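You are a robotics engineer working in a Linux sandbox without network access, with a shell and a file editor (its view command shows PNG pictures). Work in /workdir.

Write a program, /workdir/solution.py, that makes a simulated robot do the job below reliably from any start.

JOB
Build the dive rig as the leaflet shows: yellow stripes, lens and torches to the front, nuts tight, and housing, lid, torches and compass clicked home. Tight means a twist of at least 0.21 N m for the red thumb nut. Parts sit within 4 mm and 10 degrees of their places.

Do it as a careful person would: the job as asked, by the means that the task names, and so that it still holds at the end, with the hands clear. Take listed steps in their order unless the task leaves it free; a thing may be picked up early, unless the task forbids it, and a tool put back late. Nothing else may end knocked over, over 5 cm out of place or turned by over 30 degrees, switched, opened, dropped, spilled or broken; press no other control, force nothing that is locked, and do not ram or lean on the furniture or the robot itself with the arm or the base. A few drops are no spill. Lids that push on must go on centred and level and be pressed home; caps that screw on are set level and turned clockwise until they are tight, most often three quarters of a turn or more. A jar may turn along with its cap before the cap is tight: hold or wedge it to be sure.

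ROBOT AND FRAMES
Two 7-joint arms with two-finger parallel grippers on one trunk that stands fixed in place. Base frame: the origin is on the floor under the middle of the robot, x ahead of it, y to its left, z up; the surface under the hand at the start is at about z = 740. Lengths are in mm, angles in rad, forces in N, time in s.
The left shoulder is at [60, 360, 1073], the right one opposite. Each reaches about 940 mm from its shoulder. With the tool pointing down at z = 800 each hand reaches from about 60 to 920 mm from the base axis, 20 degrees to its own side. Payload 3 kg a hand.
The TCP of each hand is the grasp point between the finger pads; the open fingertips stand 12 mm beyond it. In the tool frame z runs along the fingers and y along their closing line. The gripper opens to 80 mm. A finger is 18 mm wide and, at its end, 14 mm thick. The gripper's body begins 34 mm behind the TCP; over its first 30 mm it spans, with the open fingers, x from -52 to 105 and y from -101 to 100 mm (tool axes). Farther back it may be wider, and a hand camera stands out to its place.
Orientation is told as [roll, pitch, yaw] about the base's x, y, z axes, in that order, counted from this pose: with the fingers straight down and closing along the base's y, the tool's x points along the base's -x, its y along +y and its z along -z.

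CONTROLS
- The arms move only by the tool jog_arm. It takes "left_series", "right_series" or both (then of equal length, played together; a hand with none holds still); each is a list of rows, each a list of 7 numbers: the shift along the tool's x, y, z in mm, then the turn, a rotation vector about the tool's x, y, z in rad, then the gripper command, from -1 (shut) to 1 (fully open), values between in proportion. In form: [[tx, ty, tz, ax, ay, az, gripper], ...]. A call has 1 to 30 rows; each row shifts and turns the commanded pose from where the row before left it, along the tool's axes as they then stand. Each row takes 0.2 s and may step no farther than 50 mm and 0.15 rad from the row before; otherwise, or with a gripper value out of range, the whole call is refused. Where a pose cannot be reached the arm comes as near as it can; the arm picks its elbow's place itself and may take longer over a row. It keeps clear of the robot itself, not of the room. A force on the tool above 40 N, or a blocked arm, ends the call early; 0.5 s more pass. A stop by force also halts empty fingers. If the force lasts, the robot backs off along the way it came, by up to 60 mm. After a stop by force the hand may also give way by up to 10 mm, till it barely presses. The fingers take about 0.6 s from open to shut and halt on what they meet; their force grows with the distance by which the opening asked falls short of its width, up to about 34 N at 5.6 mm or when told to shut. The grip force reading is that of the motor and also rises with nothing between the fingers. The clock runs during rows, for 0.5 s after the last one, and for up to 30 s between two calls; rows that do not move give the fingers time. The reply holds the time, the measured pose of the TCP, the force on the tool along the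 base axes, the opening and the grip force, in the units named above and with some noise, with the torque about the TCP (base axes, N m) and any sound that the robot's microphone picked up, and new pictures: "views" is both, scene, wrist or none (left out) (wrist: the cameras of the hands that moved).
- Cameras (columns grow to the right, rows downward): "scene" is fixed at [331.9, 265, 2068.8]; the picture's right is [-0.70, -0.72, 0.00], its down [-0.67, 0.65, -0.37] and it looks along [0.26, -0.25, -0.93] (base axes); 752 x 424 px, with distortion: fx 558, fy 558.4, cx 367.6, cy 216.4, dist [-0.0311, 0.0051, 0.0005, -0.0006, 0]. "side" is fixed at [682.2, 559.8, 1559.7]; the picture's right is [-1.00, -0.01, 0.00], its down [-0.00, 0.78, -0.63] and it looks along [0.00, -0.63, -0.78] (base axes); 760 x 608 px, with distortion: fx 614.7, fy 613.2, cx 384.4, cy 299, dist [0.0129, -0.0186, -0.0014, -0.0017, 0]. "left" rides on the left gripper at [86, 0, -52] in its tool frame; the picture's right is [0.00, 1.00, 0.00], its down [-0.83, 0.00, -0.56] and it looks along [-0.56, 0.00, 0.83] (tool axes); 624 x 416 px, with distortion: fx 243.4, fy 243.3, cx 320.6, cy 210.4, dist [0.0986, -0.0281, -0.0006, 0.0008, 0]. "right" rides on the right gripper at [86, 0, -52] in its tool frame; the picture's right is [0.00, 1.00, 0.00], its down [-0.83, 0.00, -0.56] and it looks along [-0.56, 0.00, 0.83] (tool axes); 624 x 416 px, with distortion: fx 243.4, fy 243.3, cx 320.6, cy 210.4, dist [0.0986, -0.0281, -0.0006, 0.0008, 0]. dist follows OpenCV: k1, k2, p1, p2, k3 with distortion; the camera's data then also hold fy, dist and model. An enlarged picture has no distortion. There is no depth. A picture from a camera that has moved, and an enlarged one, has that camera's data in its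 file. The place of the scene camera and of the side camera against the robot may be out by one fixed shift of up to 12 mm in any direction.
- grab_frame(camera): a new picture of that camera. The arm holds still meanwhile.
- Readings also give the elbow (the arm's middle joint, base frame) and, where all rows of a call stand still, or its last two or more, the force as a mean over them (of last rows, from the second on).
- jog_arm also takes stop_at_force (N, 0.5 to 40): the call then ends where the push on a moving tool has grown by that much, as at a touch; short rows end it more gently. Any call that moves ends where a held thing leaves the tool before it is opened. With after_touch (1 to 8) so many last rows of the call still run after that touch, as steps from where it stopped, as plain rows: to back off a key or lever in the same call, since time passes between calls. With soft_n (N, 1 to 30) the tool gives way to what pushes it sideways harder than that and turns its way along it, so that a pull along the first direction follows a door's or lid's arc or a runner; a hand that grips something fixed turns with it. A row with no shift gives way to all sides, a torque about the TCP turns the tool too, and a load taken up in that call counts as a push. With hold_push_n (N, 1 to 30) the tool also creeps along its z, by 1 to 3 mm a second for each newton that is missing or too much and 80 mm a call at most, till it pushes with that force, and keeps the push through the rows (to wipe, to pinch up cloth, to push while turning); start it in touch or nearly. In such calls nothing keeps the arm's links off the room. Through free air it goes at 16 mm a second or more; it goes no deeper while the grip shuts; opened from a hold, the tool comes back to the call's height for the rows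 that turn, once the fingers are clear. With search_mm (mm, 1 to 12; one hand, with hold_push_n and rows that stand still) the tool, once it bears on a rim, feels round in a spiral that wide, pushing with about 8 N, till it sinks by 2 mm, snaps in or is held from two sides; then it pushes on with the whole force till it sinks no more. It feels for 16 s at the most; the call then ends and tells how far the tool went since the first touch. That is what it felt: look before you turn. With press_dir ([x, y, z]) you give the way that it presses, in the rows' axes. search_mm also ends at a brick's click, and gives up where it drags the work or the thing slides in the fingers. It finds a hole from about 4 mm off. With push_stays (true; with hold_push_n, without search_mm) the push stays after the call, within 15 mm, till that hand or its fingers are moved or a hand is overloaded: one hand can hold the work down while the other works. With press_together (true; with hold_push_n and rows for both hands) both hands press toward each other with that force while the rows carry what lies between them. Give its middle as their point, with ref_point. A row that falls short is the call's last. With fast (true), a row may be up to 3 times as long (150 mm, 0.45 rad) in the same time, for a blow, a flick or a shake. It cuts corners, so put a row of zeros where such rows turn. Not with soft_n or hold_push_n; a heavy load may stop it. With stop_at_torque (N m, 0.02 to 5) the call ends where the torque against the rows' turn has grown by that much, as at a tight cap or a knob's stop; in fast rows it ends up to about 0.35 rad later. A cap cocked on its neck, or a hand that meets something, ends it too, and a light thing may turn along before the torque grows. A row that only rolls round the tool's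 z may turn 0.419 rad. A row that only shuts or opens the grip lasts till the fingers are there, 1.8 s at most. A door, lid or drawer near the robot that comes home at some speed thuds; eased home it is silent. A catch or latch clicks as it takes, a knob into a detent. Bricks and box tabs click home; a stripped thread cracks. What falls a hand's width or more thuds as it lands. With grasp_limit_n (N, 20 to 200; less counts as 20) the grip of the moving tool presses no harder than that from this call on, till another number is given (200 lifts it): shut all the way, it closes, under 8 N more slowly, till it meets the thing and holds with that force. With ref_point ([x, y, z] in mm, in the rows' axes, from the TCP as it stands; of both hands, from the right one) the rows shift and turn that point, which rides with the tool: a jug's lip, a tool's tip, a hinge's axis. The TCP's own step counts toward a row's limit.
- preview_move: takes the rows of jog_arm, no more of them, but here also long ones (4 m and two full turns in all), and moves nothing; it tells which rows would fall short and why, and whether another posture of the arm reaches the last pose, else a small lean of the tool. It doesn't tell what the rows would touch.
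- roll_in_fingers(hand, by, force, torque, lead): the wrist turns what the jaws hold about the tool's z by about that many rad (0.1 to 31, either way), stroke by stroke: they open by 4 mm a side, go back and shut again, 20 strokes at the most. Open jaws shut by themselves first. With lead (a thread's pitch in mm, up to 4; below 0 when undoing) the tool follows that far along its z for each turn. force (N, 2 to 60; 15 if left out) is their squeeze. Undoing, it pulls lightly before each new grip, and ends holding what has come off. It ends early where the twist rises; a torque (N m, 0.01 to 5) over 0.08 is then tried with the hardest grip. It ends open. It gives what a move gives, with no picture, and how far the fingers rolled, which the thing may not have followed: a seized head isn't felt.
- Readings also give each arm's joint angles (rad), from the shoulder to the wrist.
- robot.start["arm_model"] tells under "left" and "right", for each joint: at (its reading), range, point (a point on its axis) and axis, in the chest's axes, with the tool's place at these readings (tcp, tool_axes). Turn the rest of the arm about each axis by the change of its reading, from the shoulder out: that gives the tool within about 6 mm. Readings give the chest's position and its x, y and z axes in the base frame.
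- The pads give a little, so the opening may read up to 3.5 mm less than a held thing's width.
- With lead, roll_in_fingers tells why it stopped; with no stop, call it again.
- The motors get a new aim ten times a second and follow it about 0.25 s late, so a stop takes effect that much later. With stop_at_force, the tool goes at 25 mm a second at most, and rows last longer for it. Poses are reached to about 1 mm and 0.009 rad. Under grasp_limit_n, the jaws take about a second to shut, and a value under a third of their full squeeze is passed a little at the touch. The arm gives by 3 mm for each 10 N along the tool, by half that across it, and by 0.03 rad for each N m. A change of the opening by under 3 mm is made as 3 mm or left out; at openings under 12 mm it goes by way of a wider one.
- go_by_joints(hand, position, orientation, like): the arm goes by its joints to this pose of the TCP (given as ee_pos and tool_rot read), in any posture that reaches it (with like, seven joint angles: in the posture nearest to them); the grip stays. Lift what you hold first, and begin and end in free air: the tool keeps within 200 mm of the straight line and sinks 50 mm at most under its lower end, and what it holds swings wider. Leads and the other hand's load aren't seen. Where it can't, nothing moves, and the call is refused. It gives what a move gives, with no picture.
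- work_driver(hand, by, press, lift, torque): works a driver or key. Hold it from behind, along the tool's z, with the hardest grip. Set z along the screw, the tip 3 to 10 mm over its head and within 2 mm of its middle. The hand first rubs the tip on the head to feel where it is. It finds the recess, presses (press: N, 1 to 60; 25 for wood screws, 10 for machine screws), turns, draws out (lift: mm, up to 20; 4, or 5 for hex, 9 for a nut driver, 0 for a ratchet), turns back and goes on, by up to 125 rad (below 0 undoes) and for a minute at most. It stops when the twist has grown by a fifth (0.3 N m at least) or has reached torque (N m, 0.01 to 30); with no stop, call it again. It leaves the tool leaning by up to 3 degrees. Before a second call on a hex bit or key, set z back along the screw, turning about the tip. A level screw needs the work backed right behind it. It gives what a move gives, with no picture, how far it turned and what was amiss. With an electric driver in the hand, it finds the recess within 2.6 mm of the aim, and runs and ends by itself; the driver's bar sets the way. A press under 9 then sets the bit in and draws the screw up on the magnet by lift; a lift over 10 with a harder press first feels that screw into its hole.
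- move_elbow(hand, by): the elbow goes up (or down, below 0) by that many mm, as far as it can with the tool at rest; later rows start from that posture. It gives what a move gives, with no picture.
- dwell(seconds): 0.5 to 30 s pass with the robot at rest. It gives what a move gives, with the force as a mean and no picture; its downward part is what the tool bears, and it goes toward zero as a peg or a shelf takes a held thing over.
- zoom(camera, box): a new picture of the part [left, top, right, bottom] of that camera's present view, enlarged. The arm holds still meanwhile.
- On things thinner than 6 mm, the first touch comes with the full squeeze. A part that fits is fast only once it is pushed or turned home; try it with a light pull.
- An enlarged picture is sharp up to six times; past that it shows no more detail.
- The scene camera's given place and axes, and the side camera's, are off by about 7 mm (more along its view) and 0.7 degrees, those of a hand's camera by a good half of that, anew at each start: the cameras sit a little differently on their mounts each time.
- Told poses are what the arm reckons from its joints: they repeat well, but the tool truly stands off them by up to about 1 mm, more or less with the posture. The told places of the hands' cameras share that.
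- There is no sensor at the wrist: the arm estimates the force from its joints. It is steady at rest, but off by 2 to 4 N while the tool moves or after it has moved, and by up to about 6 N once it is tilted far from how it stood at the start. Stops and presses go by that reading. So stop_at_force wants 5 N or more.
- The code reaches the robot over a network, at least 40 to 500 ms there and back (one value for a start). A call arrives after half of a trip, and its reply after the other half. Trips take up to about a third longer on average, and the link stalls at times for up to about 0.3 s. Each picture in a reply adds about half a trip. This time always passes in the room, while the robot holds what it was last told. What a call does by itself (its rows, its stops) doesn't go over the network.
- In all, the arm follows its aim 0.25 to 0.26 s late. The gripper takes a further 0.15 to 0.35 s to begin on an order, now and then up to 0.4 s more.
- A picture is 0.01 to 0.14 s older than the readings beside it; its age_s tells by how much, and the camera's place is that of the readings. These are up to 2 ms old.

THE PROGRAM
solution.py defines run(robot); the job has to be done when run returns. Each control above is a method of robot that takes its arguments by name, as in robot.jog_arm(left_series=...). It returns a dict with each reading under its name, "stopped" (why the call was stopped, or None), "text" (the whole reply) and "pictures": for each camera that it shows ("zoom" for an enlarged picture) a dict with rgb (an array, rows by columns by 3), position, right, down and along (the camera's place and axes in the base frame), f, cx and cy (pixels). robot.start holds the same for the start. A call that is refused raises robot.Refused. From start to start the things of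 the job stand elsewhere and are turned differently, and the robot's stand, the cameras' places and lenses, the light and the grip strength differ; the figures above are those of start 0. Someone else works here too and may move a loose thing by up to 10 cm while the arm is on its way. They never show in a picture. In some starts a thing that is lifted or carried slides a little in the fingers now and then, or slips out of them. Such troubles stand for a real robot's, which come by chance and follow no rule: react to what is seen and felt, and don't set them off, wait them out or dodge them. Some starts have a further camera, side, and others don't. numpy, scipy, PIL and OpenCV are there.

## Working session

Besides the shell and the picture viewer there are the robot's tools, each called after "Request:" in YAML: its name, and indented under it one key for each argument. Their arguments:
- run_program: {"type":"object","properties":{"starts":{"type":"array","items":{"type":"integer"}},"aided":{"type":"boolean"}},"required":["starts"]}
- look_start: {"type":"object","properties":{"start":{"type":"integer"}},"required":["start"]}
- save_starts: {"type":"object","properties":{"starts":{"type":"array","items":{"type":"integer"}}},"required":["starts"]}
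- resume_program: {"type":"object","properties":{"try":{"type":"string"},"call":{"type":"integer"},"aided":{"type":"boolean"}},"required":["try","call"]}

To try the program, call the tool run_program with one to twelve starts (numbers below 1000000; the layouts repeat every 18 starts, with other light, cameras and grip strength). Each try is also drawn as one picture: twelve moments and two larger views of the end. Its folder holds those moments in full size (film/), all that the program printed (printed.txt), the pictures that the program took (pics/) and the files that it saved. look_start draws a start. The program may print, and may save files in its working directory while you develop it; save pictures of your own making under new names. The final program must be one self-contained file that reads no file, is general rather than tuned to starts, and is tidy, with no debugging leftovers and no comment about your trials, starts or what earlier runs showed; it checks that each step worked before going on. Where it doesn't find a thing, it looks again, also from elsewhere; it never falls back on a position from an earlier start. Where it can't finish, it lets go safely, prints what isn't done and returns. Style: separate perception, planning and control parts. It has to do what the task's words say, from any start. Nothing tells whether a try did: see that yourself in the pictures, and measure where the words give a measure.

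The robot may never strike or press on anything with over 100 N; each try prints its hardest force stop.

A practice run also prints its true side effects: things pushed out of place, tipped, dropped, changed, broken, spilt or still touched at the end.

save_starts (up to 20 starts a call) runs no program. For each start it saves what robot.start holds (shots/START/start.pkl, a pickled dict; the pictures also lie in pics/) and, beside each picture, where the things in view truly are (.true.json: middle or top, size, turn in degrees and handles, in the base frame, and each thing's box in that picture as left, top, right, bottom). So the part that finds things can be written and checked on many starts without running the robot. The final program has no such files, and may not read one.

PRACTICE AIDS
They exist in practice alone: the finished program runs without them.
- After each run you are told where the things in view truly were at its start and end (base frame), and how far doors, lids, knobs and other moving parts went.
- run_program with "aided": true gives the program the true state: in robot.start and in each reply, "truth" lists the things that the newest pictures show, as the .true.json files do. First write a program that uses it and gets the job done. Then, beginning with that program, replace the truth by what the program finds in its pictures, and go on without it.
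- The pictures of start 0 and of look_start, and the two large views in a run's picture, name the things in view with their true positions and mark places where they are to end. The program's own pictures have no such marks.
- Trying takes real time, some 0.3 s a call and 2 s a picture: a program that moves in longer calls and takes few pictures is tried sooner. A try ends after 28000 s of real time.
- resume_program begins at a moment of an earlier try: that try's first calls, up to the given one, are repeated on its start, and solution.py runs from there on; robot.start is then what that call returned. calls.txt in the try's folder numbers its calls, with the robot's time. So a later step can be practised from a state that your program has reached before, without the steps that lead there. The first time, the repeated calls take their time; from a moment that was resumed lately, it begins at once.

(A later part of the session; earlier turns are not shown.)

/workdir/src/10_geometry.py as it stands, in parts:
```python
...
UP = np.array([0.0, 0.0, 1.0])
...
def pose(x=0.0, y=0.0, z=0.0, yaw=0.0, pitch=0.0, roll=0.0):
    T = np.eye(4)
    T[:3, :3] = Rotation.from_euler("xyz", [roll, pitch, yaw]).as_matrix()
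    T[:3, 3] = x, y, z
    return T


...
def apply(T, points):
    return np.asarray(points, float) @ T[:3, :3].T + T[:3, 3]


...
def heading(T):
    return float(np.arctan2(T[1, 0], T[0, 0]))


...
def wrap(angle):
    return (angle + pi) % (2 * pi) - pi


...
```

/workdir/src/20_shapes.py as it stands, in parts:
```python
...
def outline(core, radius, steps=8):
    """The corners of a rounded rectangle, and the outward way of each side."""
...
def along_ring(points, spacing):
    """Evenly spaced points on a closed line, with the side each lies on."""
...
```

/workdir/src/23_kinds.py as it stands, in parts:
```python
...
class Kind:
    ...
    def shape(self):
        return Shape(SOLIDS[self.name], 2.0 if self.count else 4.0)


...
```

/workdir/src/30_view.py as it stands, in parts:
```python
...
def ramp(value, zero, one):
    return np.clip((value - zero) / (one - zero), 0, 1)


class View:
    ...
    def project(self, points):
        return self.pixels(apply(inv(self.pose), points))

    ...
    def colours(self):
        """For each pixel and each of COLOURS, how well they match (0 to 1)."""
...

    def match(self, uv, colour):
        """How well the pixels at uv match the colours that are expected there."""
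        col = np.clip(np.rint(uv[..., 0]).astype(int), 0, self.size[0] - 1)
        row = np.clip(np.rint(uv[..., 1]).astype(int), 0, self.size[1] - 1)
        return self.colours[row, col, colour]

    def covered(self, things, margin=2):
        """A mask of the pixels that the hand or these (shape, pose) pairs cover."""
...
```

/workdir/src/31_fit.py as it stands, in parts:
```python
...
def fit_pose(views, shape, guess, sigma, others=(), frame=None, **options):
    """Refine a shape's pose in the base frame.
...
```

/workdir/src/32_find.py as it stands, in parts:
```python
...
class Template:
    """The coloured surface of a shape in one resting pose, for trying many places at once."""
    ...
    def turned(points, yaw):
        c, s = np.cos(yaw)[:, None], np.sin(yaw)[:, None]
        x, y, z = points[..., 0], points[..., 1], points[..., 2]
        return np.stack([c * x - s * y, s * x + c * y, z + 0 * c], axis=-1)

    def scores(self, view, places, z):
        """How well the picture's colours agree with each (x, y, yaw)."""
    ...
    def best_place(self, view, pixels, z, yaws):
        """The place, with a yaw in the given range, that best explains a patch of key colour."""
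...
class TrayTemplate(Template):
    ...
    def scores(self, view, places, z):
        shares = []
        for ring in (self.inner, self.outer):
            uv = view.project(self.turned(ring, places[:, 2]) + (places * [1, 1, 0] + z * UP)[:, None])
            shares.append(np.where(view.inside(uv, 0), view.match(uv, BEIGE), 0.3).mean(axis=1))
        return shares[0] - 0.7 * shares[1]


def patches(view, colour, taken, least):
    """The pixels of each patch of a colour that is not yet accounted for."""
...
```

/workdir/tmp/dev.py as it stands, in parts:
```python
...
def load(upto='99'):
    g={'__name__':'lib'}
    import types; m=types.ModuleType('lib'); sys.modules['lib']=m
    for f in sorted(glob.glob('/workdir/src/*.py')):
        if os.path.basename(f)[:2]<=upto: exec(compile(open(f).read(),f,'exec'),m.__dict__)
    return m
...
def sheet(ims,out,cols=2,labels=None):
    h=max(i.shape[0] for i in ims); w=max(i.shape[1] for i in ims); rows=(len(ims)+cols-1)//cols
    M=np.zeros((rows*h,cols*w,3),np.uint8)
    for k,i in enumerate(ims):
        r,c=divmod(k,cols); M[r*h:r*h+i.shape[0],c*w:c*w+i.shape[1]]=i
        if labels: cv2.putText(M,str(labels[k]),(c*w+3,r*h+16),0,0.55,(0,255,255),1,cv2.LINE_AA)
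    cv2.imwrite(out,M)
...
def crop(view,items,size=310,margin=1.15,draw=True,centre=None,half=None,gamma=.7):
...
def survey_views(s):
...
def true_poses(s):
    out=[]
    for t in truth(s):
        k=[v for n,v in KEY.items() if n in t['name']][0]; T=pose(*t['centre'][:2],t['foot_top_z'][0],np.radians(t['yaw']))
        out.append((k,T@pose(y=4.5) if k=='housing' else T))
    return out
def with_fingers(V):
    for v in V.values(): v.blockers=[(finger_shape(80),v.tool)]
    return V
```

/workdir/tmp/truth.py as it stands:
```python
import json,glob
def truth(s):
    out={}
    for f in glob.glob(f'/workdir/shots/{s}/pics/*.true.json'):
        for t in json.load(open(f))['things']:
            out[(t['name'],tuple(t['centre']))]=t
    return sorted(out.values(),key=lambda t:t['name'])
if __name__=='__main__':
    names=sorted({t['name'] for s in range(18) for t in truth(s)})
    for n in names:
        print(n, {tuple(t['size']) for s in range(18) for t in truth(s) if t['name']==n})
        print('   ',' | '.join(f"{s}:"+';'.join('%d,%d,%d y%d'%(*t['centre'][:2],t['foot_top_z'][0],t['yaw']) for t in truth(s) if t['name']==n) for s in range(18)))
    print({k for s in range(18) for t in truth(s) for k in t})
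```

```bash
cd /workdir; cat src/32*.py src/33*.py; cat tmp/dev.py tmp/t16.py
```

```text
# ----------------------------------------------------------------------------
# Perception: finding things
# ----------------------------------------------------------------------------

class Template:
    """The coloured surface of a shape in one resting pose, for trying many places at once."""

    def __init__(self, shape, rest, key):
        points, normals = apply(rest, shape.surface), shape.normal @ rest[:3, :3].T
        upper = normals[:, 2] > -0.3
        colours = [c for c in np.unique(shape.colour[upper]) if c not in (ANY, CLEAR, STEEL)]
        groups = [thinned(np.flatnonzero(upper & (shape.colour == c)), 90 if c == key else 30)
                  for c in colours]
        chosen = np.concatenate(groups)
        self.points, self.normals, self.colour = points[chosen], normals[chosen], shape.colour[chosen]
        self.groups = (self.colour[:, None] == np.array(colours)).astype(float)
        self.say = np.where(np.array(colours) == key, 2.0, 1.0)
        self.anchors = self.points[self.colour == key]
        self.radius = norm(self.points[:, :2], axis=1).max()

    @staticmethod
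    def turned(points, yaw):
        c, s = np.cos(yaw)[:, None], np.sin(yaw)[:, None]
        x, y, z = points[..., 0], points[..., 1], points[..., 2]
        return np.stack([c * x - s * y, s * x + c * y, z + 0 * c], axis=-1)

    def scores(self, view, places, z):
        """How well the picture's colours agree with each (x, y, yaw)."""
        points = self.turned(self.points, places[:, 2]) + (places * [1, 1, 0] + z * UP)[:, None]
        toward = unit(view.pose[:3, 3] - points)
        seen = np.maximum((self.turned(self.normals, places[:, 2]) * toward).sum(axis=-1), 0)
        uv = view.project(points)
        match = np.where(view.inside(uv, 0), view.match(uv, self.colour), 0.5)
        shown = seen @ self.groups
        say = self.say * np.minimum(shown / self.groups.sum(axis=0) * 6, 1)
        return ((seen * match) @ self.groups / (shown + 1e-9) * say).sum(axis=1) / (say.sum(axis=1) + 1e-9)

    def best_place(self, view, pixels, z, yaws):
        """The place, with a yaw in the given range, that best explains a patch of key colour."""
        rng = np.random.default_rng(0)
        anchors = self.anchors[rng.integers(len(self.anchors), size=900)]
        yaw = rng.uniform(*yaws, size=len(anchors))
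        spots = view.on_plane(pixels[rng.integers(len(pixels), size=len(yaw))], z + anchors[:, 2])
        places = np.c_[(spots - self.turned(anchors[:, None], yaw)[:, 0])[:, :2], yaw]
        for step in np.geomspace(self.radius / 5, 0.8, 6):
            places = places[np.argsort(-self.scores(view, places, z))[:20]]
            spread = step * np.array([1, 1, min(1.5 / self.radius, np.ptp(yaws))])
            places = np.r_[places, np.repeat(places, 12, axis=0) + spread * rng.standard_normal((240, 3))]
        scores = self.scores(view, places, z)
        return places[scores.argmax()], scores.max()


class TrayTemplate(Template):
    """A tray is known by being beige just inside its rim and not just outside."""

    def __init__(self, shape):
        super().__init__(shape, pose(), BEIGE)
        rings = [along_ring(outline(shape.high[:2] - 20, 20 + gap)[0], 20)[0] for gap in (-12, -4, 4, 12)]
        self.inner, self.outer = (np.c_[np.r_[a, b], np.full(len(a) + len(b), 6.0)]
                                  for a, b in (rings[:2], rings[2:]))

    def scores(self, view, places, z):
        shares = []
        for ring in (self.inner, self.outer):
            uv = view.project(self.turned(ring, places[:, 2]) + (places * [1, 1, 0] + z * UP)[:, None])
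            shares.append(np.where(view.inside(uv, 0), view.match(uv, BEIGE), 0.3).mean(axis=1))
        return shares[0] - 0.7 * shares[1]


def patches(view, colour, taken, least):
    """The pixels of each patch of a colour that is not yet accounted for."""
    mask = ((view.colours[..., colour] > 0.5) & ~taken).astype(np.uint8)
    joined = cv2.morphologyEx(mask, cv2.MORPH_CLOSE, np.ones((5, 5), np.uint8))
    count, labels, stats, _ = cv2.connectedComponentsWithStats(joined)
    for label in range(1, count):
        if stats[label, cv2.CC_STAT_AREA] >= least:
            yield np.argwhere((labels == label) & (mask > 0))[:, ::-1].astype(float)


def ring_centres(view, radii, z, taken, most=4):
    """The likeliest middles of concentric circles that lie level at height z."""
    corners = view.on_plane(view.size * np.array([[0, 0], [0, 1], [1, 0], [1, 1]]), z)[:, :2]
    low = np.maximum(corners.min(axis=0), view.pose[:2, 3] - 400)
    high = np.minimum(corners.max(axis=0), view.pose[:2, 3] + 500)
    grid = np.stack(np.meshgrid(*map(np.arange, low, high), [z], indexing="ij"), axis=-1)[:, :, 0]
    uv = view.project(grid).astype(np.float32)
    level = cv2.remap(view.tone.mean(axis=2), uv[..., 0], uv[..., 1], cv2.INTER_LINEAR)
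    free = cv2.remap((~taken).astype(np.float32), uv[..., 0], uv[..., 1], cv2.INTER_NEAREST)
    gx, gy = np.gradient(cv2.GaussianBlur(level, (0, 0), 0.8))
    ways = (gx + 1j * gy) ** 2 / (gx ** 2 + gy ** 2 + 0.006 ** 2) * free * view.inside(uv)
    reach = int(max(radii)) + 3
    offset = np.add.outer(np.arange(-reach, reach + 1), 1j * np.arange(-reach, reach + 1))
    kernel = sum(np.exp(-0.5 * (np.abs(offset) - r) ** 2) / r ** 0.5 for r in radii)
    kernel = kernel / kernel.sum() * np.exp(2j * np.angle(offset))
    votes = cv2.filter2D(ways.real, -1, kernel.real) + cv2.filter2D(ways.imag, -1, kernel.imag)
    for _ in range(most):
        i, j = np.unravel_index(votes.argmax(), votes.shape)
        if votes[i, j] < 0.2:
            return
        yield grid[i, j]
        votes[max(i - 15, 0):i + 15, max(j - 15, 0):j + 15] = 0


@dataclass(eq=False)
class Thing:
    kind: Kind
    pose: np.ndarray
    mounted: bool = False

    @property
    def body(self):
        return self.kind.shape, self.pose

    @property
    def middle(self):
        return apply(self.pose, self.kind.shape.middle)


class Scene:
    """What is known of the things on the table."""

    def __init__(self):
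        self.fixtures = []
        self.things = []

    def named(self, name, mounted=False):
        return [t for t in self.things if t.kind.name == name and t.mounted == mounted]

    def missing(self, kind):
        return kind.count - sum(t.kind is kind for t in self.things)

    def bodies(self, but=()):
        return [t.body for t in self.things if t not in but]

    def in_tray(self, point):
        for fixture in self.fixtures[:2]:
            if (np.abs(apply(inv(fixture.pose), point)[:2]) < fixture.kind.shape.high[:2]).all():
                return True
        return False

    def in_reach(self, point):
        """Whether a point is on the table in front of the leaflet."""
        sheet = self.fixtures[2]
        x, y, _ = apply(inv(sheet.pose), point)
        return y < (-8 if abs(x) < sheet.kind.shape.high[0] else 120) and point[0] > 250

    def find_fixtures(self, views):
        """Find the two trays, which face the robot, and the leaflet behind them."""
        trays = []
        for kind, side in ((KINDS["first tray"], 1), (KINDS["second tray"], -1)):
            template = TrayTemplate(kind.shape)
            found = [(*template.best_place(view, pixels, TABLE, (-pi / 2 - 0.1, -pi / 2 + 0.1)), view)
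                     for view in views for pixels in patches(view, BEIGE, view.covered([]), 3000)
                     if side * view.on_plane(pixels, TABLE)[:, 1].mean() > 0]
            (x, y, yaw), score, view = max(found, key=lambda f: f[1], default=((0, 0, 0), 0, None))
            if score < 0.35:
                return False
            result = fit_pose([view], kind.shape, pose(x, y, TABLE, yaw), [1, 1, 0, 0, 0, 0.006])
            TRACE(kind.name, score, result.x.round(1), result.pose[:2, 3].round(), round(np.degrees(heading(result.pose))))
            trays.append(Thing(kind, result.pose))
        x, y, _ = (trays[0].pose[:3, 3] + trays[1].pose[:3, 3]) / 2
        sheet = Thing(KINDS["leaflet"], pose(x + 180, y - 54, TABLE, -pi / 2))
        result = fit_pose(views, *sheet.body, [3, 5, 0, 0, 0, 0.01])
        TRACE("leaflet", result.edges, result.x.round(2))
        if result.edges > 0.5:
            sheet.pose = result.pose
        self.fixtures = trays + [sheet]
        return True

    def guesses(self, view, kind, taken):
        """Poses at which a thing of this kind may stand, going by one picture."""
        if kind.key == STEEL:
            for x, y, _ in ring_centres(view, (22.5, 5.7), TABLE + 13.5, taken):
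                yield pose(x, y, TABLE)
            return
        template = Template(kind.shape, pose(), kind.key)
        z = TABLE + TRAY_FLOOR + kind.foot
        for pixels in patches(view, kind.key, taken, 12):
            spots = view.on_plane(pixels, z + template.anchors[:, 2].mean())
            size = norm(spots - spots.mean(axis=0), axis=1).max()
            wanted = norm(template.anchors - template.anchors.mean(axis=0), axis=1).max()
            if not 0.3 * wanted < size < 2 * wanted + 45 or not self.in_reach(spots.mean(axis=0)):
                continue
            yaws = (0, 2 * pi / kind.turns if kind.turns else 0)
            (x, y, yaw), score = template.best_place(view, pixels, z, yaws)
            if score > 0.5:
                yield pose(x, y, z, yaw)
                if kind.key == BLUE:
                    yield pose(x, y, z, yaw + pi)

    def settled(self, view, kind, guess):
        """A guess, set down on what carries it and fitted to the picture."""
        floor = TABLE + (TRAY_FLOOR if self.in_tray(guess[:3, 3]) else 0) + kind.foot
        middle = apply(guess, kind.shape.middle)
        ray = middle - view.pose[:3, 3]
        guess = shifted(guess, ray * (floor - guess[2, 3]) / ray[2])
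        yaw = 2.5 / kind.shape.radius if kind.turns else 0
        sigma = [2.5, 2.5, 4, 0.12, 0.03, yaw] if kind.name == "bar" else [2, 2, 0.7, 0, 0, yaw]
        return fit_pose([view], kind.shape, guess, sigma, self.bodies(),
                        frame=guess @ pose(*kind.shape.middle))

    def overlaps(self, kind, T):
        """Whether a thing at this pose would be where another one is known to be."""
        middle = apply(T, kind.shape.middle)
        return any(cKDTree(apply(t.pose, t.kind.shape.surface)).query(middle)[0] < 10
                   or norm(t.middle - middle) < 18 for t in self.things)

    def find(self, views, kinds):
        """Add the things of these kinds that the pictures show and that are not yet known."""
        for kind in kinds:
            if not self.missing(kind):
                continue
            fits = [self.settled(view, kind, guess) for view in views
                    for guess in self.guesses(view, kind, view.covered(self.bodies()))]
            for result in sorted(fits, key=lambda f: -f.score * f.in_picture):
                good = (result.score > 0.4 and result.in_picture > 0.5 and result.count > 20
                        and self.in_reach(result.pose[:3, 3]))
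                TRACE(kind.name, result, self.overlaps(kind, result.pose))
                if good and self.missing(kind) and not self.overlaps(kind, result.pose):
                    self.things.append(Thing(kind, result.pose))
import glob,pickle,sys,json,os
def load(upto='99'):
    g={'__name__':'lib'}
    import types; m=types.ModuleType('lib'); sys.modules['lib']=m
    for f in sorted(glob.glob('/workdir/src/*.py')):
        if os.path.basename(f)[:2]<=upto: exec(compile(open(f).read(),f,'exec'),m.__dict__)
    return m
lib=load()
from lib import *
def overlay(view,items,scale=2,others=(),crop=None,col=(0,255,0)):
    im=cv2.resize(view.rgb[:,:,::-1],None,fx=scale,fy=scale,interpolation=cv2.INTER_CUBIC).copy()
    C=inv(view.pose); alluv=[]
    for k,(sh,T) in enumerate(items):
        s=Sighting(view,sh,C@T,[(a,C@b) for j,(a,b) in enumerate(items) if j!=k]+[(a,C@b) for a,b in list(others)+view.blockers],most=3000)
        for u in (s.uv+0.5)*scale-0.5: cv2.circle(im,(int(u[0]*16),int(u[1]*16)),12,col,-1,cv2.LINE_AA,4)
    return im[::-1,::-1].copy()
def sheet(ims,out,cols=2,labels=None):
    h=max(i.shape[0] for i in ims); w=max(i.shape[1] for i in ims); rows=(len(ims)+cols-1)//cols
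    M=np.zeros((rows*h,cols*w,3),np.uint8)
    for k,i in enumerate(ims):
        r,c=divmod(k,cols); M[r*h:r*h+i.shape[0],c*w:c*w+i.shape[1]]=i
        if labels: cv2.putText(M,str(labels[k]),(c*w+3,r*h+16),0,0.55,(0,255,255),1,cv2.LINE_AA)
    cv2.imwrite(out,M)
def ring_report(views,shape,T,others=(),reach=12,width=3.0,minn=25):
    """fit each ring's radius, height, and (x,y) offsets, core"""
    acc={}
    for v in views:
        C=inv(v.pose); s=Sighting(v,shape,C@T,[(a,C@b) for a,b in others],most=6000)
        if len(s.uv)<3: continue
        s.scan(reach); tag=shape.tag[s.index]
        for key in {tuple(t) for t in tag}:
            m=(tag==key).all(1); sol=shape.solids[key[0]]; Rm=sol.at[:3,:3]
            t=shape.tangent[s.index[m]]; out=np.cross(t,Rm[:,2])
            if key[1]<0: out=unit(shape.left[s.index[m]]+shape.right[s.index[m]])
            ol=out@Rm; P=s.points[m]
            dirs=[out,np.tile(Rm[:,2],(m.sum(),1)),np.sign(ol[:,:1])*(abs(ol[:,:1])>.05)*Rm[:,0],np.sign(ol[:,1:2])*(abs(ol[:,1:2])>.05)*Rm[:,1],np.tile(Rm[:,0],(m.sum(),1)),np.tile(Rm[:,1],(m.sum(),1))]
            J=np.column_stack([((v.pixels(apply(C@T,P+.01*d))-s.uv[m])*s.across[m]).sum(1)/.01 for d in dirs])
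            acc.setdefault(key,[]).append((J,s.steps[m],s.strength[m]))
    for key in sorted(acc):
        J,st,w0=(np.concatenate(c) for c in zip(*acc[key])); sol=shape.solids[key[0]]
        if len(J)<minn: continue
        rect=max(sol.core)>0
        sg=np.array([1e-3 if rect else 1,1,1 if rect else 1e-3,1 if rect else 1e-3,1,1]); x=np.zeros(6)
        for wd in [width]*6+[width*.6]*5+[1.2]*5+[.8]*6:
            off=st-(J@x)[:,None]; w=w0*np.exp(-.5*(off/wd)**2); tt=w.sum(1); o=(w*off).sum(1)/(tt+1e-9); ww=tt/(tt+.15)
            H=J.T@(J*ww[:,None])+np.diag(3/sg**2); x=x+np.linalg.solve(H,J.T@(ww*o)-3*x/sg**2)
        pr=sol.profile[key[1]] if key[1]>=0 else (0,0)
        size='half %.2f %.2f'%(sol.core[0]+pr[0]+x[2],sol.core[1]+pr[0]+x[3]) if rect else 'r %.2f'%(pr[0]+x[0])
        print('  solid %d ring %2d %-14s -> %s z %.2f off %.2f %.2f  n=%d agree %.2f'%(*key,tuple(pr),size,pr[1]+x[1],x[4],x[5],len(J),ww.mean()/.85))
from truth import truth
def meas(r,h): return pose(*r[h+'_ee_pos'],*r[h+'_tool_rot'][::-1])@TOOL_DOWN
@lru_cache(None)
def run8():
    S,C,B=pickle.load(open('/workdir/tmp/ba.pkl','rb')); out={}
    for n,h,p,r in pickle.load(open('/workdir/runs/008_start0/log.pkl','rb')):
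        if h+'_ee_pos' not in r: continue
        v=View(p,meas(r,h)@CAMERA_MOUNT@twist(C['010_start0',h][:6]),np.array({'left':[185,187,178.],'right':[135,140,138.]}[h])); v.hand=h; v.name=n; out.setdefault(n.rsplit('_',1)[0],[]).append(v)
    return out
def crop(view,items,size=310,margin=1.15,draw=True,centre=None,half=None,gamma=.7):
    sh,T=items[0]; C=inv(view.pose)
    uv=view.pixels(apply(C@T,sh.edge)); uv=uv[view.inside(uv)]
    c=(uv.min(0)+uv.max(0))/2; h=(uv.max(0)-uv.min(0)).max()/2*margin; k=size/2/h
    M=np.array([[-k,0,size/2+k*c[0]],[0,-k,size/2+k*c[1]]]); im=cv2.warpAffine((255*(view.rgb[:,:,::-1]/255.)**gamma).astype(np.uint8),M,(size,size),flags=cv2.INTER_CUBIC)
    if draw:
      for j,(sh,T) in enumerate(items):
        s=Sighting(view,sh,C@T,[(a,C@b) for i,(a,b) in enumerate(items) if i!=j]+[(a,C@b) for a,b in view.blockers],most=3000)
        for u in s.uv@M[:,:2].T+M[:,2]: cv2.circle(im,(int(u[0]*16),int(u[1]*16)),12,(0,255,0),-1,cv2.LINE_AA,4)
    return im
def survey_views(s):
    S,C,B=pickle.load(open('/workdir/tmp/ba.pkl','rb')); d='010_start0' if s==0 else f'011_start{s}'; out={}
    L=pickle.load(open(f'/workdir/runs/{d}/log.pkl','rb')); grey={}
    for n,h,p,r in L:
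        if n[:4]=='wide': grey.setdefault(h,[]).append(p['rgb'][20:110,200:420].reshape(-1,3))
    for n,h,p,r in L:
        if n[:4] in('wide','zoom'):
            v=View(p,meas(r,h)@CAMERA_MOUNT@twist(C[d,h][:6]),np.median(np.concatenate(grey[h]),axis=0)); v.hand=h; v.tool=meas(r,h); out[n,h]=v
    return out
def ortho(v,z,x0,x1,y0,y1,k=1.0):
    X,Y=np.meshgrid(np.arange(x1,x0,-1/k),np.arange(y1,y0,-1/k),indexing='ij'); uv=v.project(np.stack([X,Y,X*0+z],-1)).astype(np.float32)
    im=cv2.remap(v.rgb[:,:,::-1].copy(),uv[...,0],uv[...,1],cv2.INTER_CUBIC)
    for x in range(int(np.ceil(x0/50))*50,x1,50): cv2.line(im,(0,int((x1-x)*k)),(6,int((x1-x)*k)),(0,255,255)); cv2.putText(im,str(x),(8,int((x1-x)*k)+4),0,.35,(0,255,255))
    for y in range(int(np.ceil(y0/50))*50,y1,50): cv2.line(im,(int((y1-y)*k),0),(int((y1-y)*k),6),(0,255,255)); cv2.putText(im,str(y),(int((y1-y)*k)-10,16),0,.35,(0,255,255))
    return im
KEY={'rig base':'base','trim weight':'weight','hand grip':'grip','rig camera':'camera','filter':'filter','top bar':'bar','float':'float','rig housing':'housing','housing lid':'lid','thumb nut':'nut','torch':'torch'}
def true_poses(s):
    out=[]
    for t in truth(s):
        k=[v for n,v in KEY.items() if n in t['name']][0]; T=pose(*t['centre'][:2],t['foot_top_z'][0],np.radians(t['yaw']))
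        out.append((k,T@pose(y=4.5) if k=='housing' else T))
    return out
def with_fingers(V):
    for v in V.values(): v.blockers=[(finger_shape(80),v.tool)]
    return V
from dev import *
import time
for s in map(int,sys.argv[1:]):
    V=with_fingers(survey_views(s)); views=[v for (n,h),v in V.items() if n[:4]=='zoom']; log=[]
    lib.TRACE=lambda *a:log.append(a)
    sc=Scene(); t0=time.time(); ok=sc.find_fixtures([v for (n,h),v in V.items() if n[:4]=='wide']); t1=time.time()
    print(s,ok,[(a[0][:3],round(a[1],2),*a[2:]) for a in log],'%.1fs'%(t1-t0)); log.clear()
    if not ok: continue
    sc.find(views,[k for k in KINDS.values() if k.count]); P=true_poses(s); o=''
    for k in KINDS.values():
        if not k.count: continue
        def err(T):
            c=[(norm(T[:3,3]-U[:3,3]),abs(wrap((heading(T)-heading(U))*k.turns))/max(k.turns,1)) for n,U in P if n==k.name]
            return min(c) if c else (0,0)
        good=lambda T:err(T)[0]<(9 if k.name=='bar' else 5) and err(T)[1]<.1
        found=[t for t in sc.named(k.name)]; fs=[a[1] for a in log if a[0]==k.name]
        o+=' %s:%s'%(k.name[:4],','.join('%.2f%s'%([f.score for f in fs if f.pose is t.pose][0],'' if good(t.pose) else '!BAD') for t in found)+' MISS'*sc.missing(k))
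        bad=[a[1].score for a in log if a[0]==k.name and (not good(a[1].pose) or k.name=='compass') and not a[2] and a[1].in_picture>.5 and not any(a[1].pose is t.pose for t in found)]
        if bad and max(bad)>.25: o+='(%.2f)'%max(bad)
    print('  ',o,'%.1fs'%(time.time()-t1))
    pickle.dump(([(t.kind.name,t.pose) for t in sc.fixtures],[(t.kind.name,t.pose) for t in sc.things]),open(f'/workdir/tmp/scene{s}.pkl','wb'))
```

View /workdir/start0/pics/000_side.png

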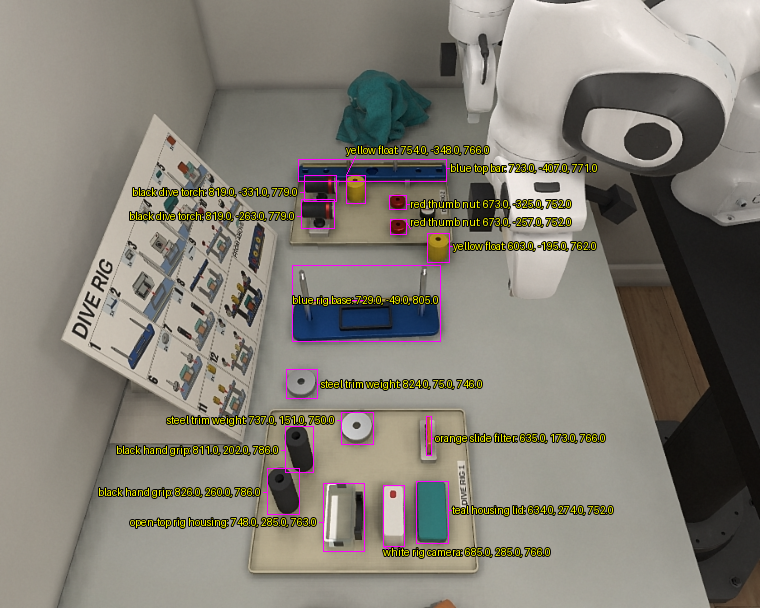

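```bash
cd /workdir; ls tmp runs shots; cat tmp/exp2.py; cat tmp/truth.py; sed -n 1,40p tmp/t9.py
```

```text
runs:
002_start0
003_start0
004_start0
005_start0
006_start0
007_start0
008_start0
010_start0
011_start1
011_start11
011_start12
011_start14
011_start16
011_start17
011_start2
011_start4
011_start8
011_start9

shots:
0
1
10
11
12
13
14
15
16
17
2
3
4
5
6
7
8
9

tmp:
a.txt
b.txt
ba.pkl
base_exp.py
cal0.pkl
cal0b.pkl
dev.py
dims.py
exp2.py
fx.pkl
m1.png
m2.png
mont.py
scene0.pkl
scene1.pkl
scene11.pkl
scene12.pkl
scene14.pkl
scene16.pkl
scene17.pkl
scene2.pkl
scene4.pkl
scene8.pkl
scene9.pkl
t1.py
t10.py
t11.py
t12.py
t13.py
t14.py
t15.py
t16.py
t2.py
t3.py
t4.py
t5.py
t6.py
t7.py
t8.py
t9.py
truth.py
import pickle
LOG=[]
MOUNT=pose(86.4,0,-52,pi/2,0,-0.5975)
def tool(x,y,z,yaw=0,pitch=0): return pose(x,y,z,yaw,pitch)@TOOL_DOWN
def meas(r,h): return pose(*r[h+'_ee_pos'],*r[h+'_tool_rot'][::-1])@TOOL_DOWN
def rows(A,B,n,g):
    out=[]
    for i in range(n):
        D=inv(blend(A,B,i/n))@blend(A,B,(i+1)/n); out.append([*map(float,D[:3,3]),*map(float,Rotation.from_matrix(D[:3,:3]).as_rotvec()),g])
    return out+[[0]*6+[g]]*2
def run(robot):
    r=robot.start
    def keep(n,h,p): LOG.append((n,h,p,{k:v for k,v in r.items() if k not in('pictures','arm_model','truth')}))
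    for k,(yl,yr,w) in enumerate(((330,-110,60),(110,-330,20))):
        T={'left':tool(660,yl,1080,0,.22),'right':tool(660,yr,1080,0,.22)}
        n=int(max(gap_between(meas(r,h),T[h]) for h in T)/40)+2
        r=robot.jog_arm(**{h+'_series':rows(meas(r,h),T[h],n,w/40-1) for h in T})
        for h in T:
            keep('fing%d'%k,h,robot.zoom(camera=h,box=[135,235,505,415])['pictures']['zoom'])
        r=robot.jog_arm(**{h+'_series':[[0]*6+[1]]*3 for h in T},views='wrist')
        for h in T: keep('wide%d'%k,h,r['pictures'][h])
        for h in T:
            keep('zoom%d'%k,h,robot.zoom(camera=h,box=[165,90,475,296])['pictures']['zoom'])
    g=robot.grab_frame(camera='scene'); keep('scene','scene',g['pictures']['scene'])
    pickle.dump(LOG,open('log.pkl','wb'))
import json,glob
def truth(s):
    out={}
    for f in glob.glob(f'/workdir/shots/{s}/pics/*.true.json'):
        for t in json.load(open(f))['things']:
            out[(t['name'],tuple(t['centre']))]=t
    return sorted(out.values(),key=lambda t:t['name'])
if __name__=='__main__':
    names=sorted({t['name'] for s in range(18) for t in truth(s)})
    for n in names:
        print(n, {tuple(t['size']) for s in range(18) for t in truth(s) if t['name']==n})
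        print('   ',' | '.join(f"{s}:"+';'.join('%d,%d,%d y%d'%(*t['centre'][:2],t['foot_top_z'][0],t['yaw']) for t in truth(s) if t['name']==n) for s in range(18)))
    print({k for s in range(18) for t in truth(s) for k in t})
import sys; sys.path.insert(0,'tmp')
from dev import *
from scipy.optimize import least_squares
MOUNT=pose(86.4,0,-52,pi/2,0,-0.5975)
class Lines:
    def __init__(self,segs,n=14):
        P=[];T=[];Cc=[];tag=[]
        for k,(a,b,c) in enumerate(segs):
            a,b=np.array(a,float),np.array(b,float); m=max(int(norm(b-a)/0.8),4)
            P.append(np.linspace(a,b,m)); T.append(np.tile(unit(b-a),(m,1))); Cc.append(np.tile(c,(m,1))); tag+= [k]*m
        self.edge=np.concatenate(P); self.tangent=np.concatenate(T); self.edge_colours=np.concatenate(Cc); self.tag=np.array(tag)
        self.left=self.right=np.tile([1,0,-1.],(len(self.edge),1)); self.crease=np.ones(len(self.edge),bool)
        self.surface=self.normal=self.facing=np.zeros((0,3)); self.colour=np.zeros(0,int); self.triangles=np.zeros((0,3,3)); self.opaque=np.zeros(0,bool)
        self.middle=np.zeros(3); self.radius=40
SEG=np.array([[[9,1.5,10.85],[9,8.3,10.85]],[[9,9.15,9.8],[9,9.2,-3.5]],[[7,8.2,-4.5],[-7,8.25,-4.35]],[[-9,7.4,-4.3],[-9,.9,-4.15]],[[-9,0,-3.2],[-9,0,1.5]],
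   [[8.6,16.4,-5.8],[8.6,28.5,-24]],[[8.6,9.2,-6.2],[8.6,17,-18.5]],[[-8.6,8.5,-6.2],[-8.6,13.5,-16.5]]],float)
def model(S,w,use):
    out=[]
    for k,(a,b) in enumerate(S):
        if k not in use: continue
        c=(ANY,BLACK) if k<5 else (ANY,ANY)
        o=np.array([0,w/2,0]); out.append((a+o,b+o,c)); out.append(((b+o)*[1,-1,1],(a+o)*[1,-1,1],c))
    return Lines(out)
cams={}
for d in ['010_start0']+[f'011_start{s}' for s in [1,2,4,8,9,11,12,14,16,17]]:
    for n,h,p,r in pickle.load(open(f'runs/{d}/log.pkl','rb')):
        if n[:4]=='fing':
            v=View(p); v.grey=np.percentile(v.rgb.reshape(-1,3),70,axis=0); cams.setdefault((d,h),[]).append((v,r[h+'_width']))
def calib(views,S,use=range(8),x0=np.zeros(6),search=True):
    M=[model(S,w,use) for v,w in views]
    return fit(lambda x:[(v,m,inv(MOUNT@twist(x+x0)),[]) for (v,w),m in zip(views,M)],np.array([3,3,6,.008,.008,.008])*(1 if search else 3),search=search)
if __name__=='__main__':
    X={}
    for key,views in cams.items():
        f=calib(views,SEG,range(5)); X[key]=f.x; print(key,f.x[:3].round(1),(f.x[3:]*1e3).round(1),round(f.edges,2))
    pickle.dump(X,open('tmp/fx.pkl','wb'))
    ims=[]
    for key in list(cams)[:4]:
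        v,w=cams[key][0]; v.pose=MOUNT@twist(X[key]); ims.append(overlay(v,[(model(SEG,w,range(8)),np.eye(4))],1.3)[:330])
    sheet(ims,'tmp/m1.png')
```

```bash
cd /workdir/tmp; cat > t17.py <<'E'
from dev import *
ims=[];lab=[]
for s in (0,1,2,4,8,9,11,12,14,16,17):
    V=with_fingers(survey_views(s)); P=true_poses(s); T=[U for n,U in P if n=='camera'][0]; k=KINDS['camera']
    best=max([v for (n,h),v in V.items() if n[:4]=='zoom'],key=lambda v:-norm(v.project(T[:3,3])-v.size/2))
    v=best; uv=v.project(apply(T,[20,0,44.3])); 
    tm=Template(k.shape,pose(),k.key)
    near=[p for p in patches(v,RED,v.covered([]),3) if norm(p.mean(0)-uv)<15]
    o=(s,[len(p) for p in near],len(tm.anchors),'true score %.2f'%tm.scores(v,np.array([[*T[:2,3],heading(T)]]),T[2,3])[0])
    if near:
        pl,sc=tm.best_place(v,near[0],744,(0,2*pi)); o+=('best %.2f'%sc,(pl[:2]-T[:2,3]).round(1),round(wrap(pl[2]-heading(T)),2))
    f=fit_pose([v],k.shape,T,[2,2,.7,0,0,.06]); print(*o,'fit %.2f %.2f'%(f.edges,f.colours))
    ims.append(crop(v,[(k.shape,T)],200,draw=False)); lab.append(s)
sheet(ims,'m1.png',6,lab)
E
python t17.py
```

```text
0 [60] 8 true score 0.66 best 0.93 [ 18.7 -28.4] -2.12 fit 0.84 0.93
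1 [62] 8 true score 0.89 best 0.90 [-5.9 -0.1] -0.12 fit 0.85 0.95
2 [105] 8 true score 0.76 best 0.98 [-16.1   6.6] -0.82 fit 0.70 1.00
4 [80] 8 true score 0.78 best 0.96 [ 17.2 -20.5] -1.58 fit 0.83 0.96
8 [128] 8 true score 0.88 best 0.98 [  7.6 -38.3] -2.83 fit 0.76 0.99
9 [71] 8 true score 0.89 best 0.97 [18.6 11.3] 1.16 fit 0.72 0.96
11 [94] 8 true score 0.80 best 0.96 [ 11.7 -32.8] -2.22 fit 0.80 0.97
12 [77] 8 true score 0.92 best 0.97 [-0.5 -3.2] -0.21 fit 0.72 0.98
14 [83] 8 true score 0.77 best 0.95 [ 17.2 -25.8] -1.97 fit 0.79 0.90
16 [125] 8 true score 0.88 best 0.98 [-20.2 -21.3] 1.6 fit 0.82 1.00
17 [106] 8 true score 0.86 best 0.97 [16.5 -3.7] -0.92 fit 0.77 1.00
```

```bash
cd /workdir; python - <<'E'
s=open('src/32_find.py').read()
s=s.replace('''    def scores(self, view, places, z):
        """How well the picture's colours agree with each (x, y, yaw)."""
        points = self.turned(self.points, places[:, 2]) + (places * [1, 1, 0] + z * UP)[:, None]
''','''    def spread(self, points, places, z):
        return self.turned(points, places[:, 2]) + (places * [1, 1, 0] + z * UP)[:, None]

    def scores(self, view, places, z):
        """How well the picture's colours agree with each (x, y, yaw)."""
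        points = self.spread(self.points, places, z)
''')
s=s.replace('''            uv = view.project(self.turned(ring, places[:, 2]) + (places * [1, 1, 0] + z * UP)[:, None])
''','''            uv = view.project(self.spread(ring, places, z))
''')
s=s.replace('''def patches(''','''class OutlineTemplate(Template):
    """A thing of the table's colour is known by its even top, which ends at its outline."""

    def __init__(self, shape, rest, key):
        super().__init__(shape, rest, key)
        points, side = along_ring(outline(shape.high[:2] - 5, 5)[0], 4)
        out = outline((0, 0), 1)[1][side]
        self.rings = [np.c_[points + gap * out, np.full(len(points), shape.high[2])] for gap in (-3.5, 1.5)]

    def scores(self, view, places, z):
        inner, outer = (view.lookup(view.tone, view.project(self.spread(ring, places, z))).mean(axis=-1)
                        for ring in self.rings)
        top = np.median(inner, axis=1, keepdims=True)
        agree = ramp(np.abs(inner - top), 0.05, 0.01) * ramp(np.abs(outer - top), -0.04, 0.06)
        return super().scores(view, places, z) * (0.2 + 0.8 * agree.mean(axis=1))


def patches(''')
open('src/32_find.py','w').write(s)
s=open('src/30_view.py').read()
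s=s.replace('''    def match(self, uv, colour):
        """How well the pixels at uv match the colours that are expected there."""
        col = np.clip(np.rint(uv[..., 0]).astype(int), 0, self.size[0] - 1)
        row = np.clip(np.rint(uv[..., 1]).astype(int), 0, self.size[1] - 1)
        return self.colours[row, col, colour]
''','''    def lookup(self, image, uv, *layer):
        col = np.clip(np.rint(uv[..., 0]).astype(int), 0, self.size[0] - 1)
        row = np.clip(np.rint(uv[..., 1]).astype(int), 0, self.size[1] - 1)
        return image[(row, col, *layer)]

    def match(self, uv, colour):
        """How well the pixels at uv match the colours that are expected there."""
        return self.lookup(self.colours, uv, colour)
''')
open('src/30_view.py','w').write(s)
s=open('src/33_scene.py').read()
s=s.replace("template = Template(kind.shape, pose(), kind.key)","template = (OutlineTemplate if kind.name == \"camera\" else Template)(kind.shape, pose(), kind.key)")
open('src/33_scene.py','w').write(s)
E
cd tmp; sed -i 's/tm=Template(/tm=OutlineTemplate(/' t17.py; python t17.py
```

```text
0 [60] 8 true score 0.56 best 0.73 [-0.   0.8] 0.03 fit 0.84 0.93
1 [62] 8 true score 0.82 best 0.89 [-4.   0.5] 0.0 fit 0.85 0.95
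2 [105] 8 true score 0.71 best 0.89 [-1.8  0.7] -0.04 fit 0.70 1.00
4 [80] 8 true score 0.78 best 0.80 [-2.9 -0.2] 0.02 fit 0.83 0.96
8 [128] 8 true score 0.88 best 0.88 [1.3 0.8] -0.01 fit 0.76 0.99
9 [71] 8 true score 0.77 best 0.80 [-0.6  0.5] -0.03 fit 0.72 0.96
11 [94] 8 true score 0.75 best 0.77 [-1.   1.1] 0.06 fit 0.80 0.97
12 [77] 8 true score 0.91 best 0.94 [-2.1  0. ] -0.05 fit 0.72 0.98
14 [83] 8 true score 0.77 best 0.78 [-2.7 -0.2] 0.05 fit 0.79 0.90
16 [125] 8 true score 0.88 best 0.88 [ 0.6 -0.7] -0.02 fit 0.82 1.00
17 [106] 8 true score 0.86 best 0.87 [ 0.8 -0.3] -0.02 fit 0.77 1.00
```

```bash
cd /workdir; python - <<'E'
import pickle,numpy as np
np.set_printoptions(precision=3,suppress=True,linewidth=160)
s=pickle.load(open('shots/0/start.pkl','rb'))
for h in ('left','right'):
    m=s['arm_model'][h]; print(h,{k:v for k,v in m.items() if k!='joints'})
    for j in m.get('joints',[]): print('  ',j)
for k in (1,5,9):
    s=pickle.load(open(f'shots/{k}/start.pkl','rb')); print(s['chest position'],s['chest axes'],s['left_ee_pos'],s['right_ee_pos'],s['left_joint angles'])
E
cat runs/008_start0/calls.txt | head -20; grep -v "^ *$" runs/007_start0/printed.txt | head -30
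```

```text
left {'at': [0.36442, 0.02199, 0.10664, 2.02406, -0.00698, 1.0931, 0.47456], 'range': [[-2.86234, 2.86234], [-1.72788, 1.72788], [-2.86234, 2.86234], [0.10472, 3.03687], [-2.86234, 2.86234], [-0.57596, 3.12414], [-3.64774, 2.07694]], 'point': [[60.0, 360.0, 0.0], [60.0, 360.0, 0.0], [66.5, 357.5, 315.9], [140.0, 320.1, 314.1], [477.8, 147.8, 211.8], [477.8, 147.8, 211.8], [556.5, 107.9, 105.0]], 'axis': [[0.0, 0.0, -1.0], [0.3564, 0.9343, 0.0], [-0.0206, 0.0079, -0.9998], [0.4538, 0.8911, -0.0023], [-0.7919, 0.4045, 0.4575], [0.4567, 0.8896, 0.0039], [-0.004, -0.0024, 1.0]], 'slides': [False, False, False, False, False, False, False], 'tcp': [556.9, 108.1, 5.0], 'tool_axes': [[-1.0, -0.0003, -0.004], [-0.0003, 1.0, 0.0024], [0.004, 0.0024, -1.0]]}
right {'at': [0.09407, -0.04276, 0.02094, 2.32478, 0.00175, 0.86132, 0.11292], 'range': [[-2.86234, 2.86234], [-1.72788, 1.72788], [-2.86234, 2.86234], [0.10472, 3.03687], [-2.86234, 2.86234], [-0.57596, 3.12414], [-3.64774, 2.07694]], 'point': [[60.0, -360.0, 0.0], [60.0, -360.0, 0.0], [46.5, -361.3, 315.7], [128.4, -351.8, 319.2], [470.9, -312.4, 131.1], [470.9, -312.4, 131.1], [558.2, -302.4, 23.9]], 'axis': [[0.0, 0.0, 1.0], [-0.094, 0.9956, 0.0], [-0.0426, -0.004, 0.9991], [-0.1148, 0.9934, -0.0009], [0.7526, 0.0864, -0.6527], [-0.1136, 0.9935, 0.0004], [-0.0018, 0.0003, -1.0]], 'slides': [False, False, False, False, False, False, False], 'tcp': [558.0, -302.4, -76.1], 'tool_axes': [[-1.0, -0.0009, 0.0018], [-0.0009, 1.0, 0.0003], [-0.0018, 0.0003, -1.0]]}
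[0.1, 0.1, 1072.8] [[1.0, 0.0, 0.0], [0.0, 1.0, 0.0], [0.0, 0.0, 1.0]] [659.9, 203.1, 1071.2] [532.1, -248.6, 1050.8] [0.178, 0.218, 0.084, 1.784, -0.019, 1.14, 0.269]
[-0.2, -0.1, 1072.9] [[1.0, 0.0004, 0.0], [-0.0004, 1.0, 0.0], [0.0, 0.0, 1.0]] [563.9, 231.7, 1066.5] [653.6, -238.6, 1070.9] [0.122, -0.077, 0.126, 2.169, 0.012, 1.047, 0.241]
[0.0, 0.1, 1072.9] [[1.0, 0.0, 0.0], [0.0, 1.0, 0.0], [0.0, 0.0, 1.0]] [516.4, 233.9, 995.8] [626.7, -277.1, 1019.2] [0.185, -0.12, 0.084, 2.419, 0.014, 0.843, 0.26]
1 2.0 s jog_arm
2 4.7 s jog_arm
3 11.3 s jog_arm
4 13.8 s jog_arm
5 13.9 s zoom
6 16.0 s jog_arm
7 18.6 s jog_arm
8 19.9 s jog_arm
9 20.0 s zoom
10 26.0 s jog_arm
11 30.8 s jog_arm
12 32.0 s jog_arm
13 34.6 s jog_arm
14 35.9 s jog_arm
15 37.4 s jog_arm
16 37.5 s zoom
17 39.3 s jog_arm
18 39.4 s zoom
19 41.2 s jog_arm
20 41.3 s zoom
 t 4.5 [738.8, -46.3, 960.2] [-0.002, 0.204, 0.049] [2.1, 0.3, 1.6] [0.01, 0.3, 0.02] 80.0 0.2 None {}
down t 13.7 [740.6, -46.2, 765.3] [-0.002, 0.194, 0.049] [2.3, -0.5, -0.2] [0.05, 0.19, 0.19] 70.0 0.1 None {}
grip t 15.9 [740.0, -45.6, 765.2] [0.0, 0.195, 0.051] [-0.7, 0.4, 0.4] [-0.01, 0.24, 0.06] 47.8 33.7 None {}
up t 18.5 [738.9, -46.6, 859.6] [0.002, 0.201, 0.051] [0.8, -0.4, -4.3] [0.15, 0.16, -0.01] 47.8 34.6 None {}
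weigh t 19.8 [739.0, -46.5, 859.7] [0.002, 0.201, 0.051] [0.9, -0.3, -4.5] [0.14, 0.17, -0.01] 47.8 34.2 None {}
Traceback (most recent call last):
  File "solution.py", line 49, in run
    h.shot('held',[739,-46,850],50)
    ~~~~~~^^^^^^^^^^^^^^^^^^^^^^^^^
  File "solution.py", line 34, in shot
    return s.zoom(name,box_of(c,P,half))
           ~~~~~~^^^^^^^^^^^^^^^^^^^^^^^
  File "solution.py", line 30, in zoom
    r=s.r.zoom(camera=s.h,box=box); p=r['pictures']['zoom']; LOG.append((name,s.h,p,{k:v for k,v in s.last.items() if k!='pictures'}))
Refused: 425.57704636318 is not a number from 0 to 416
```

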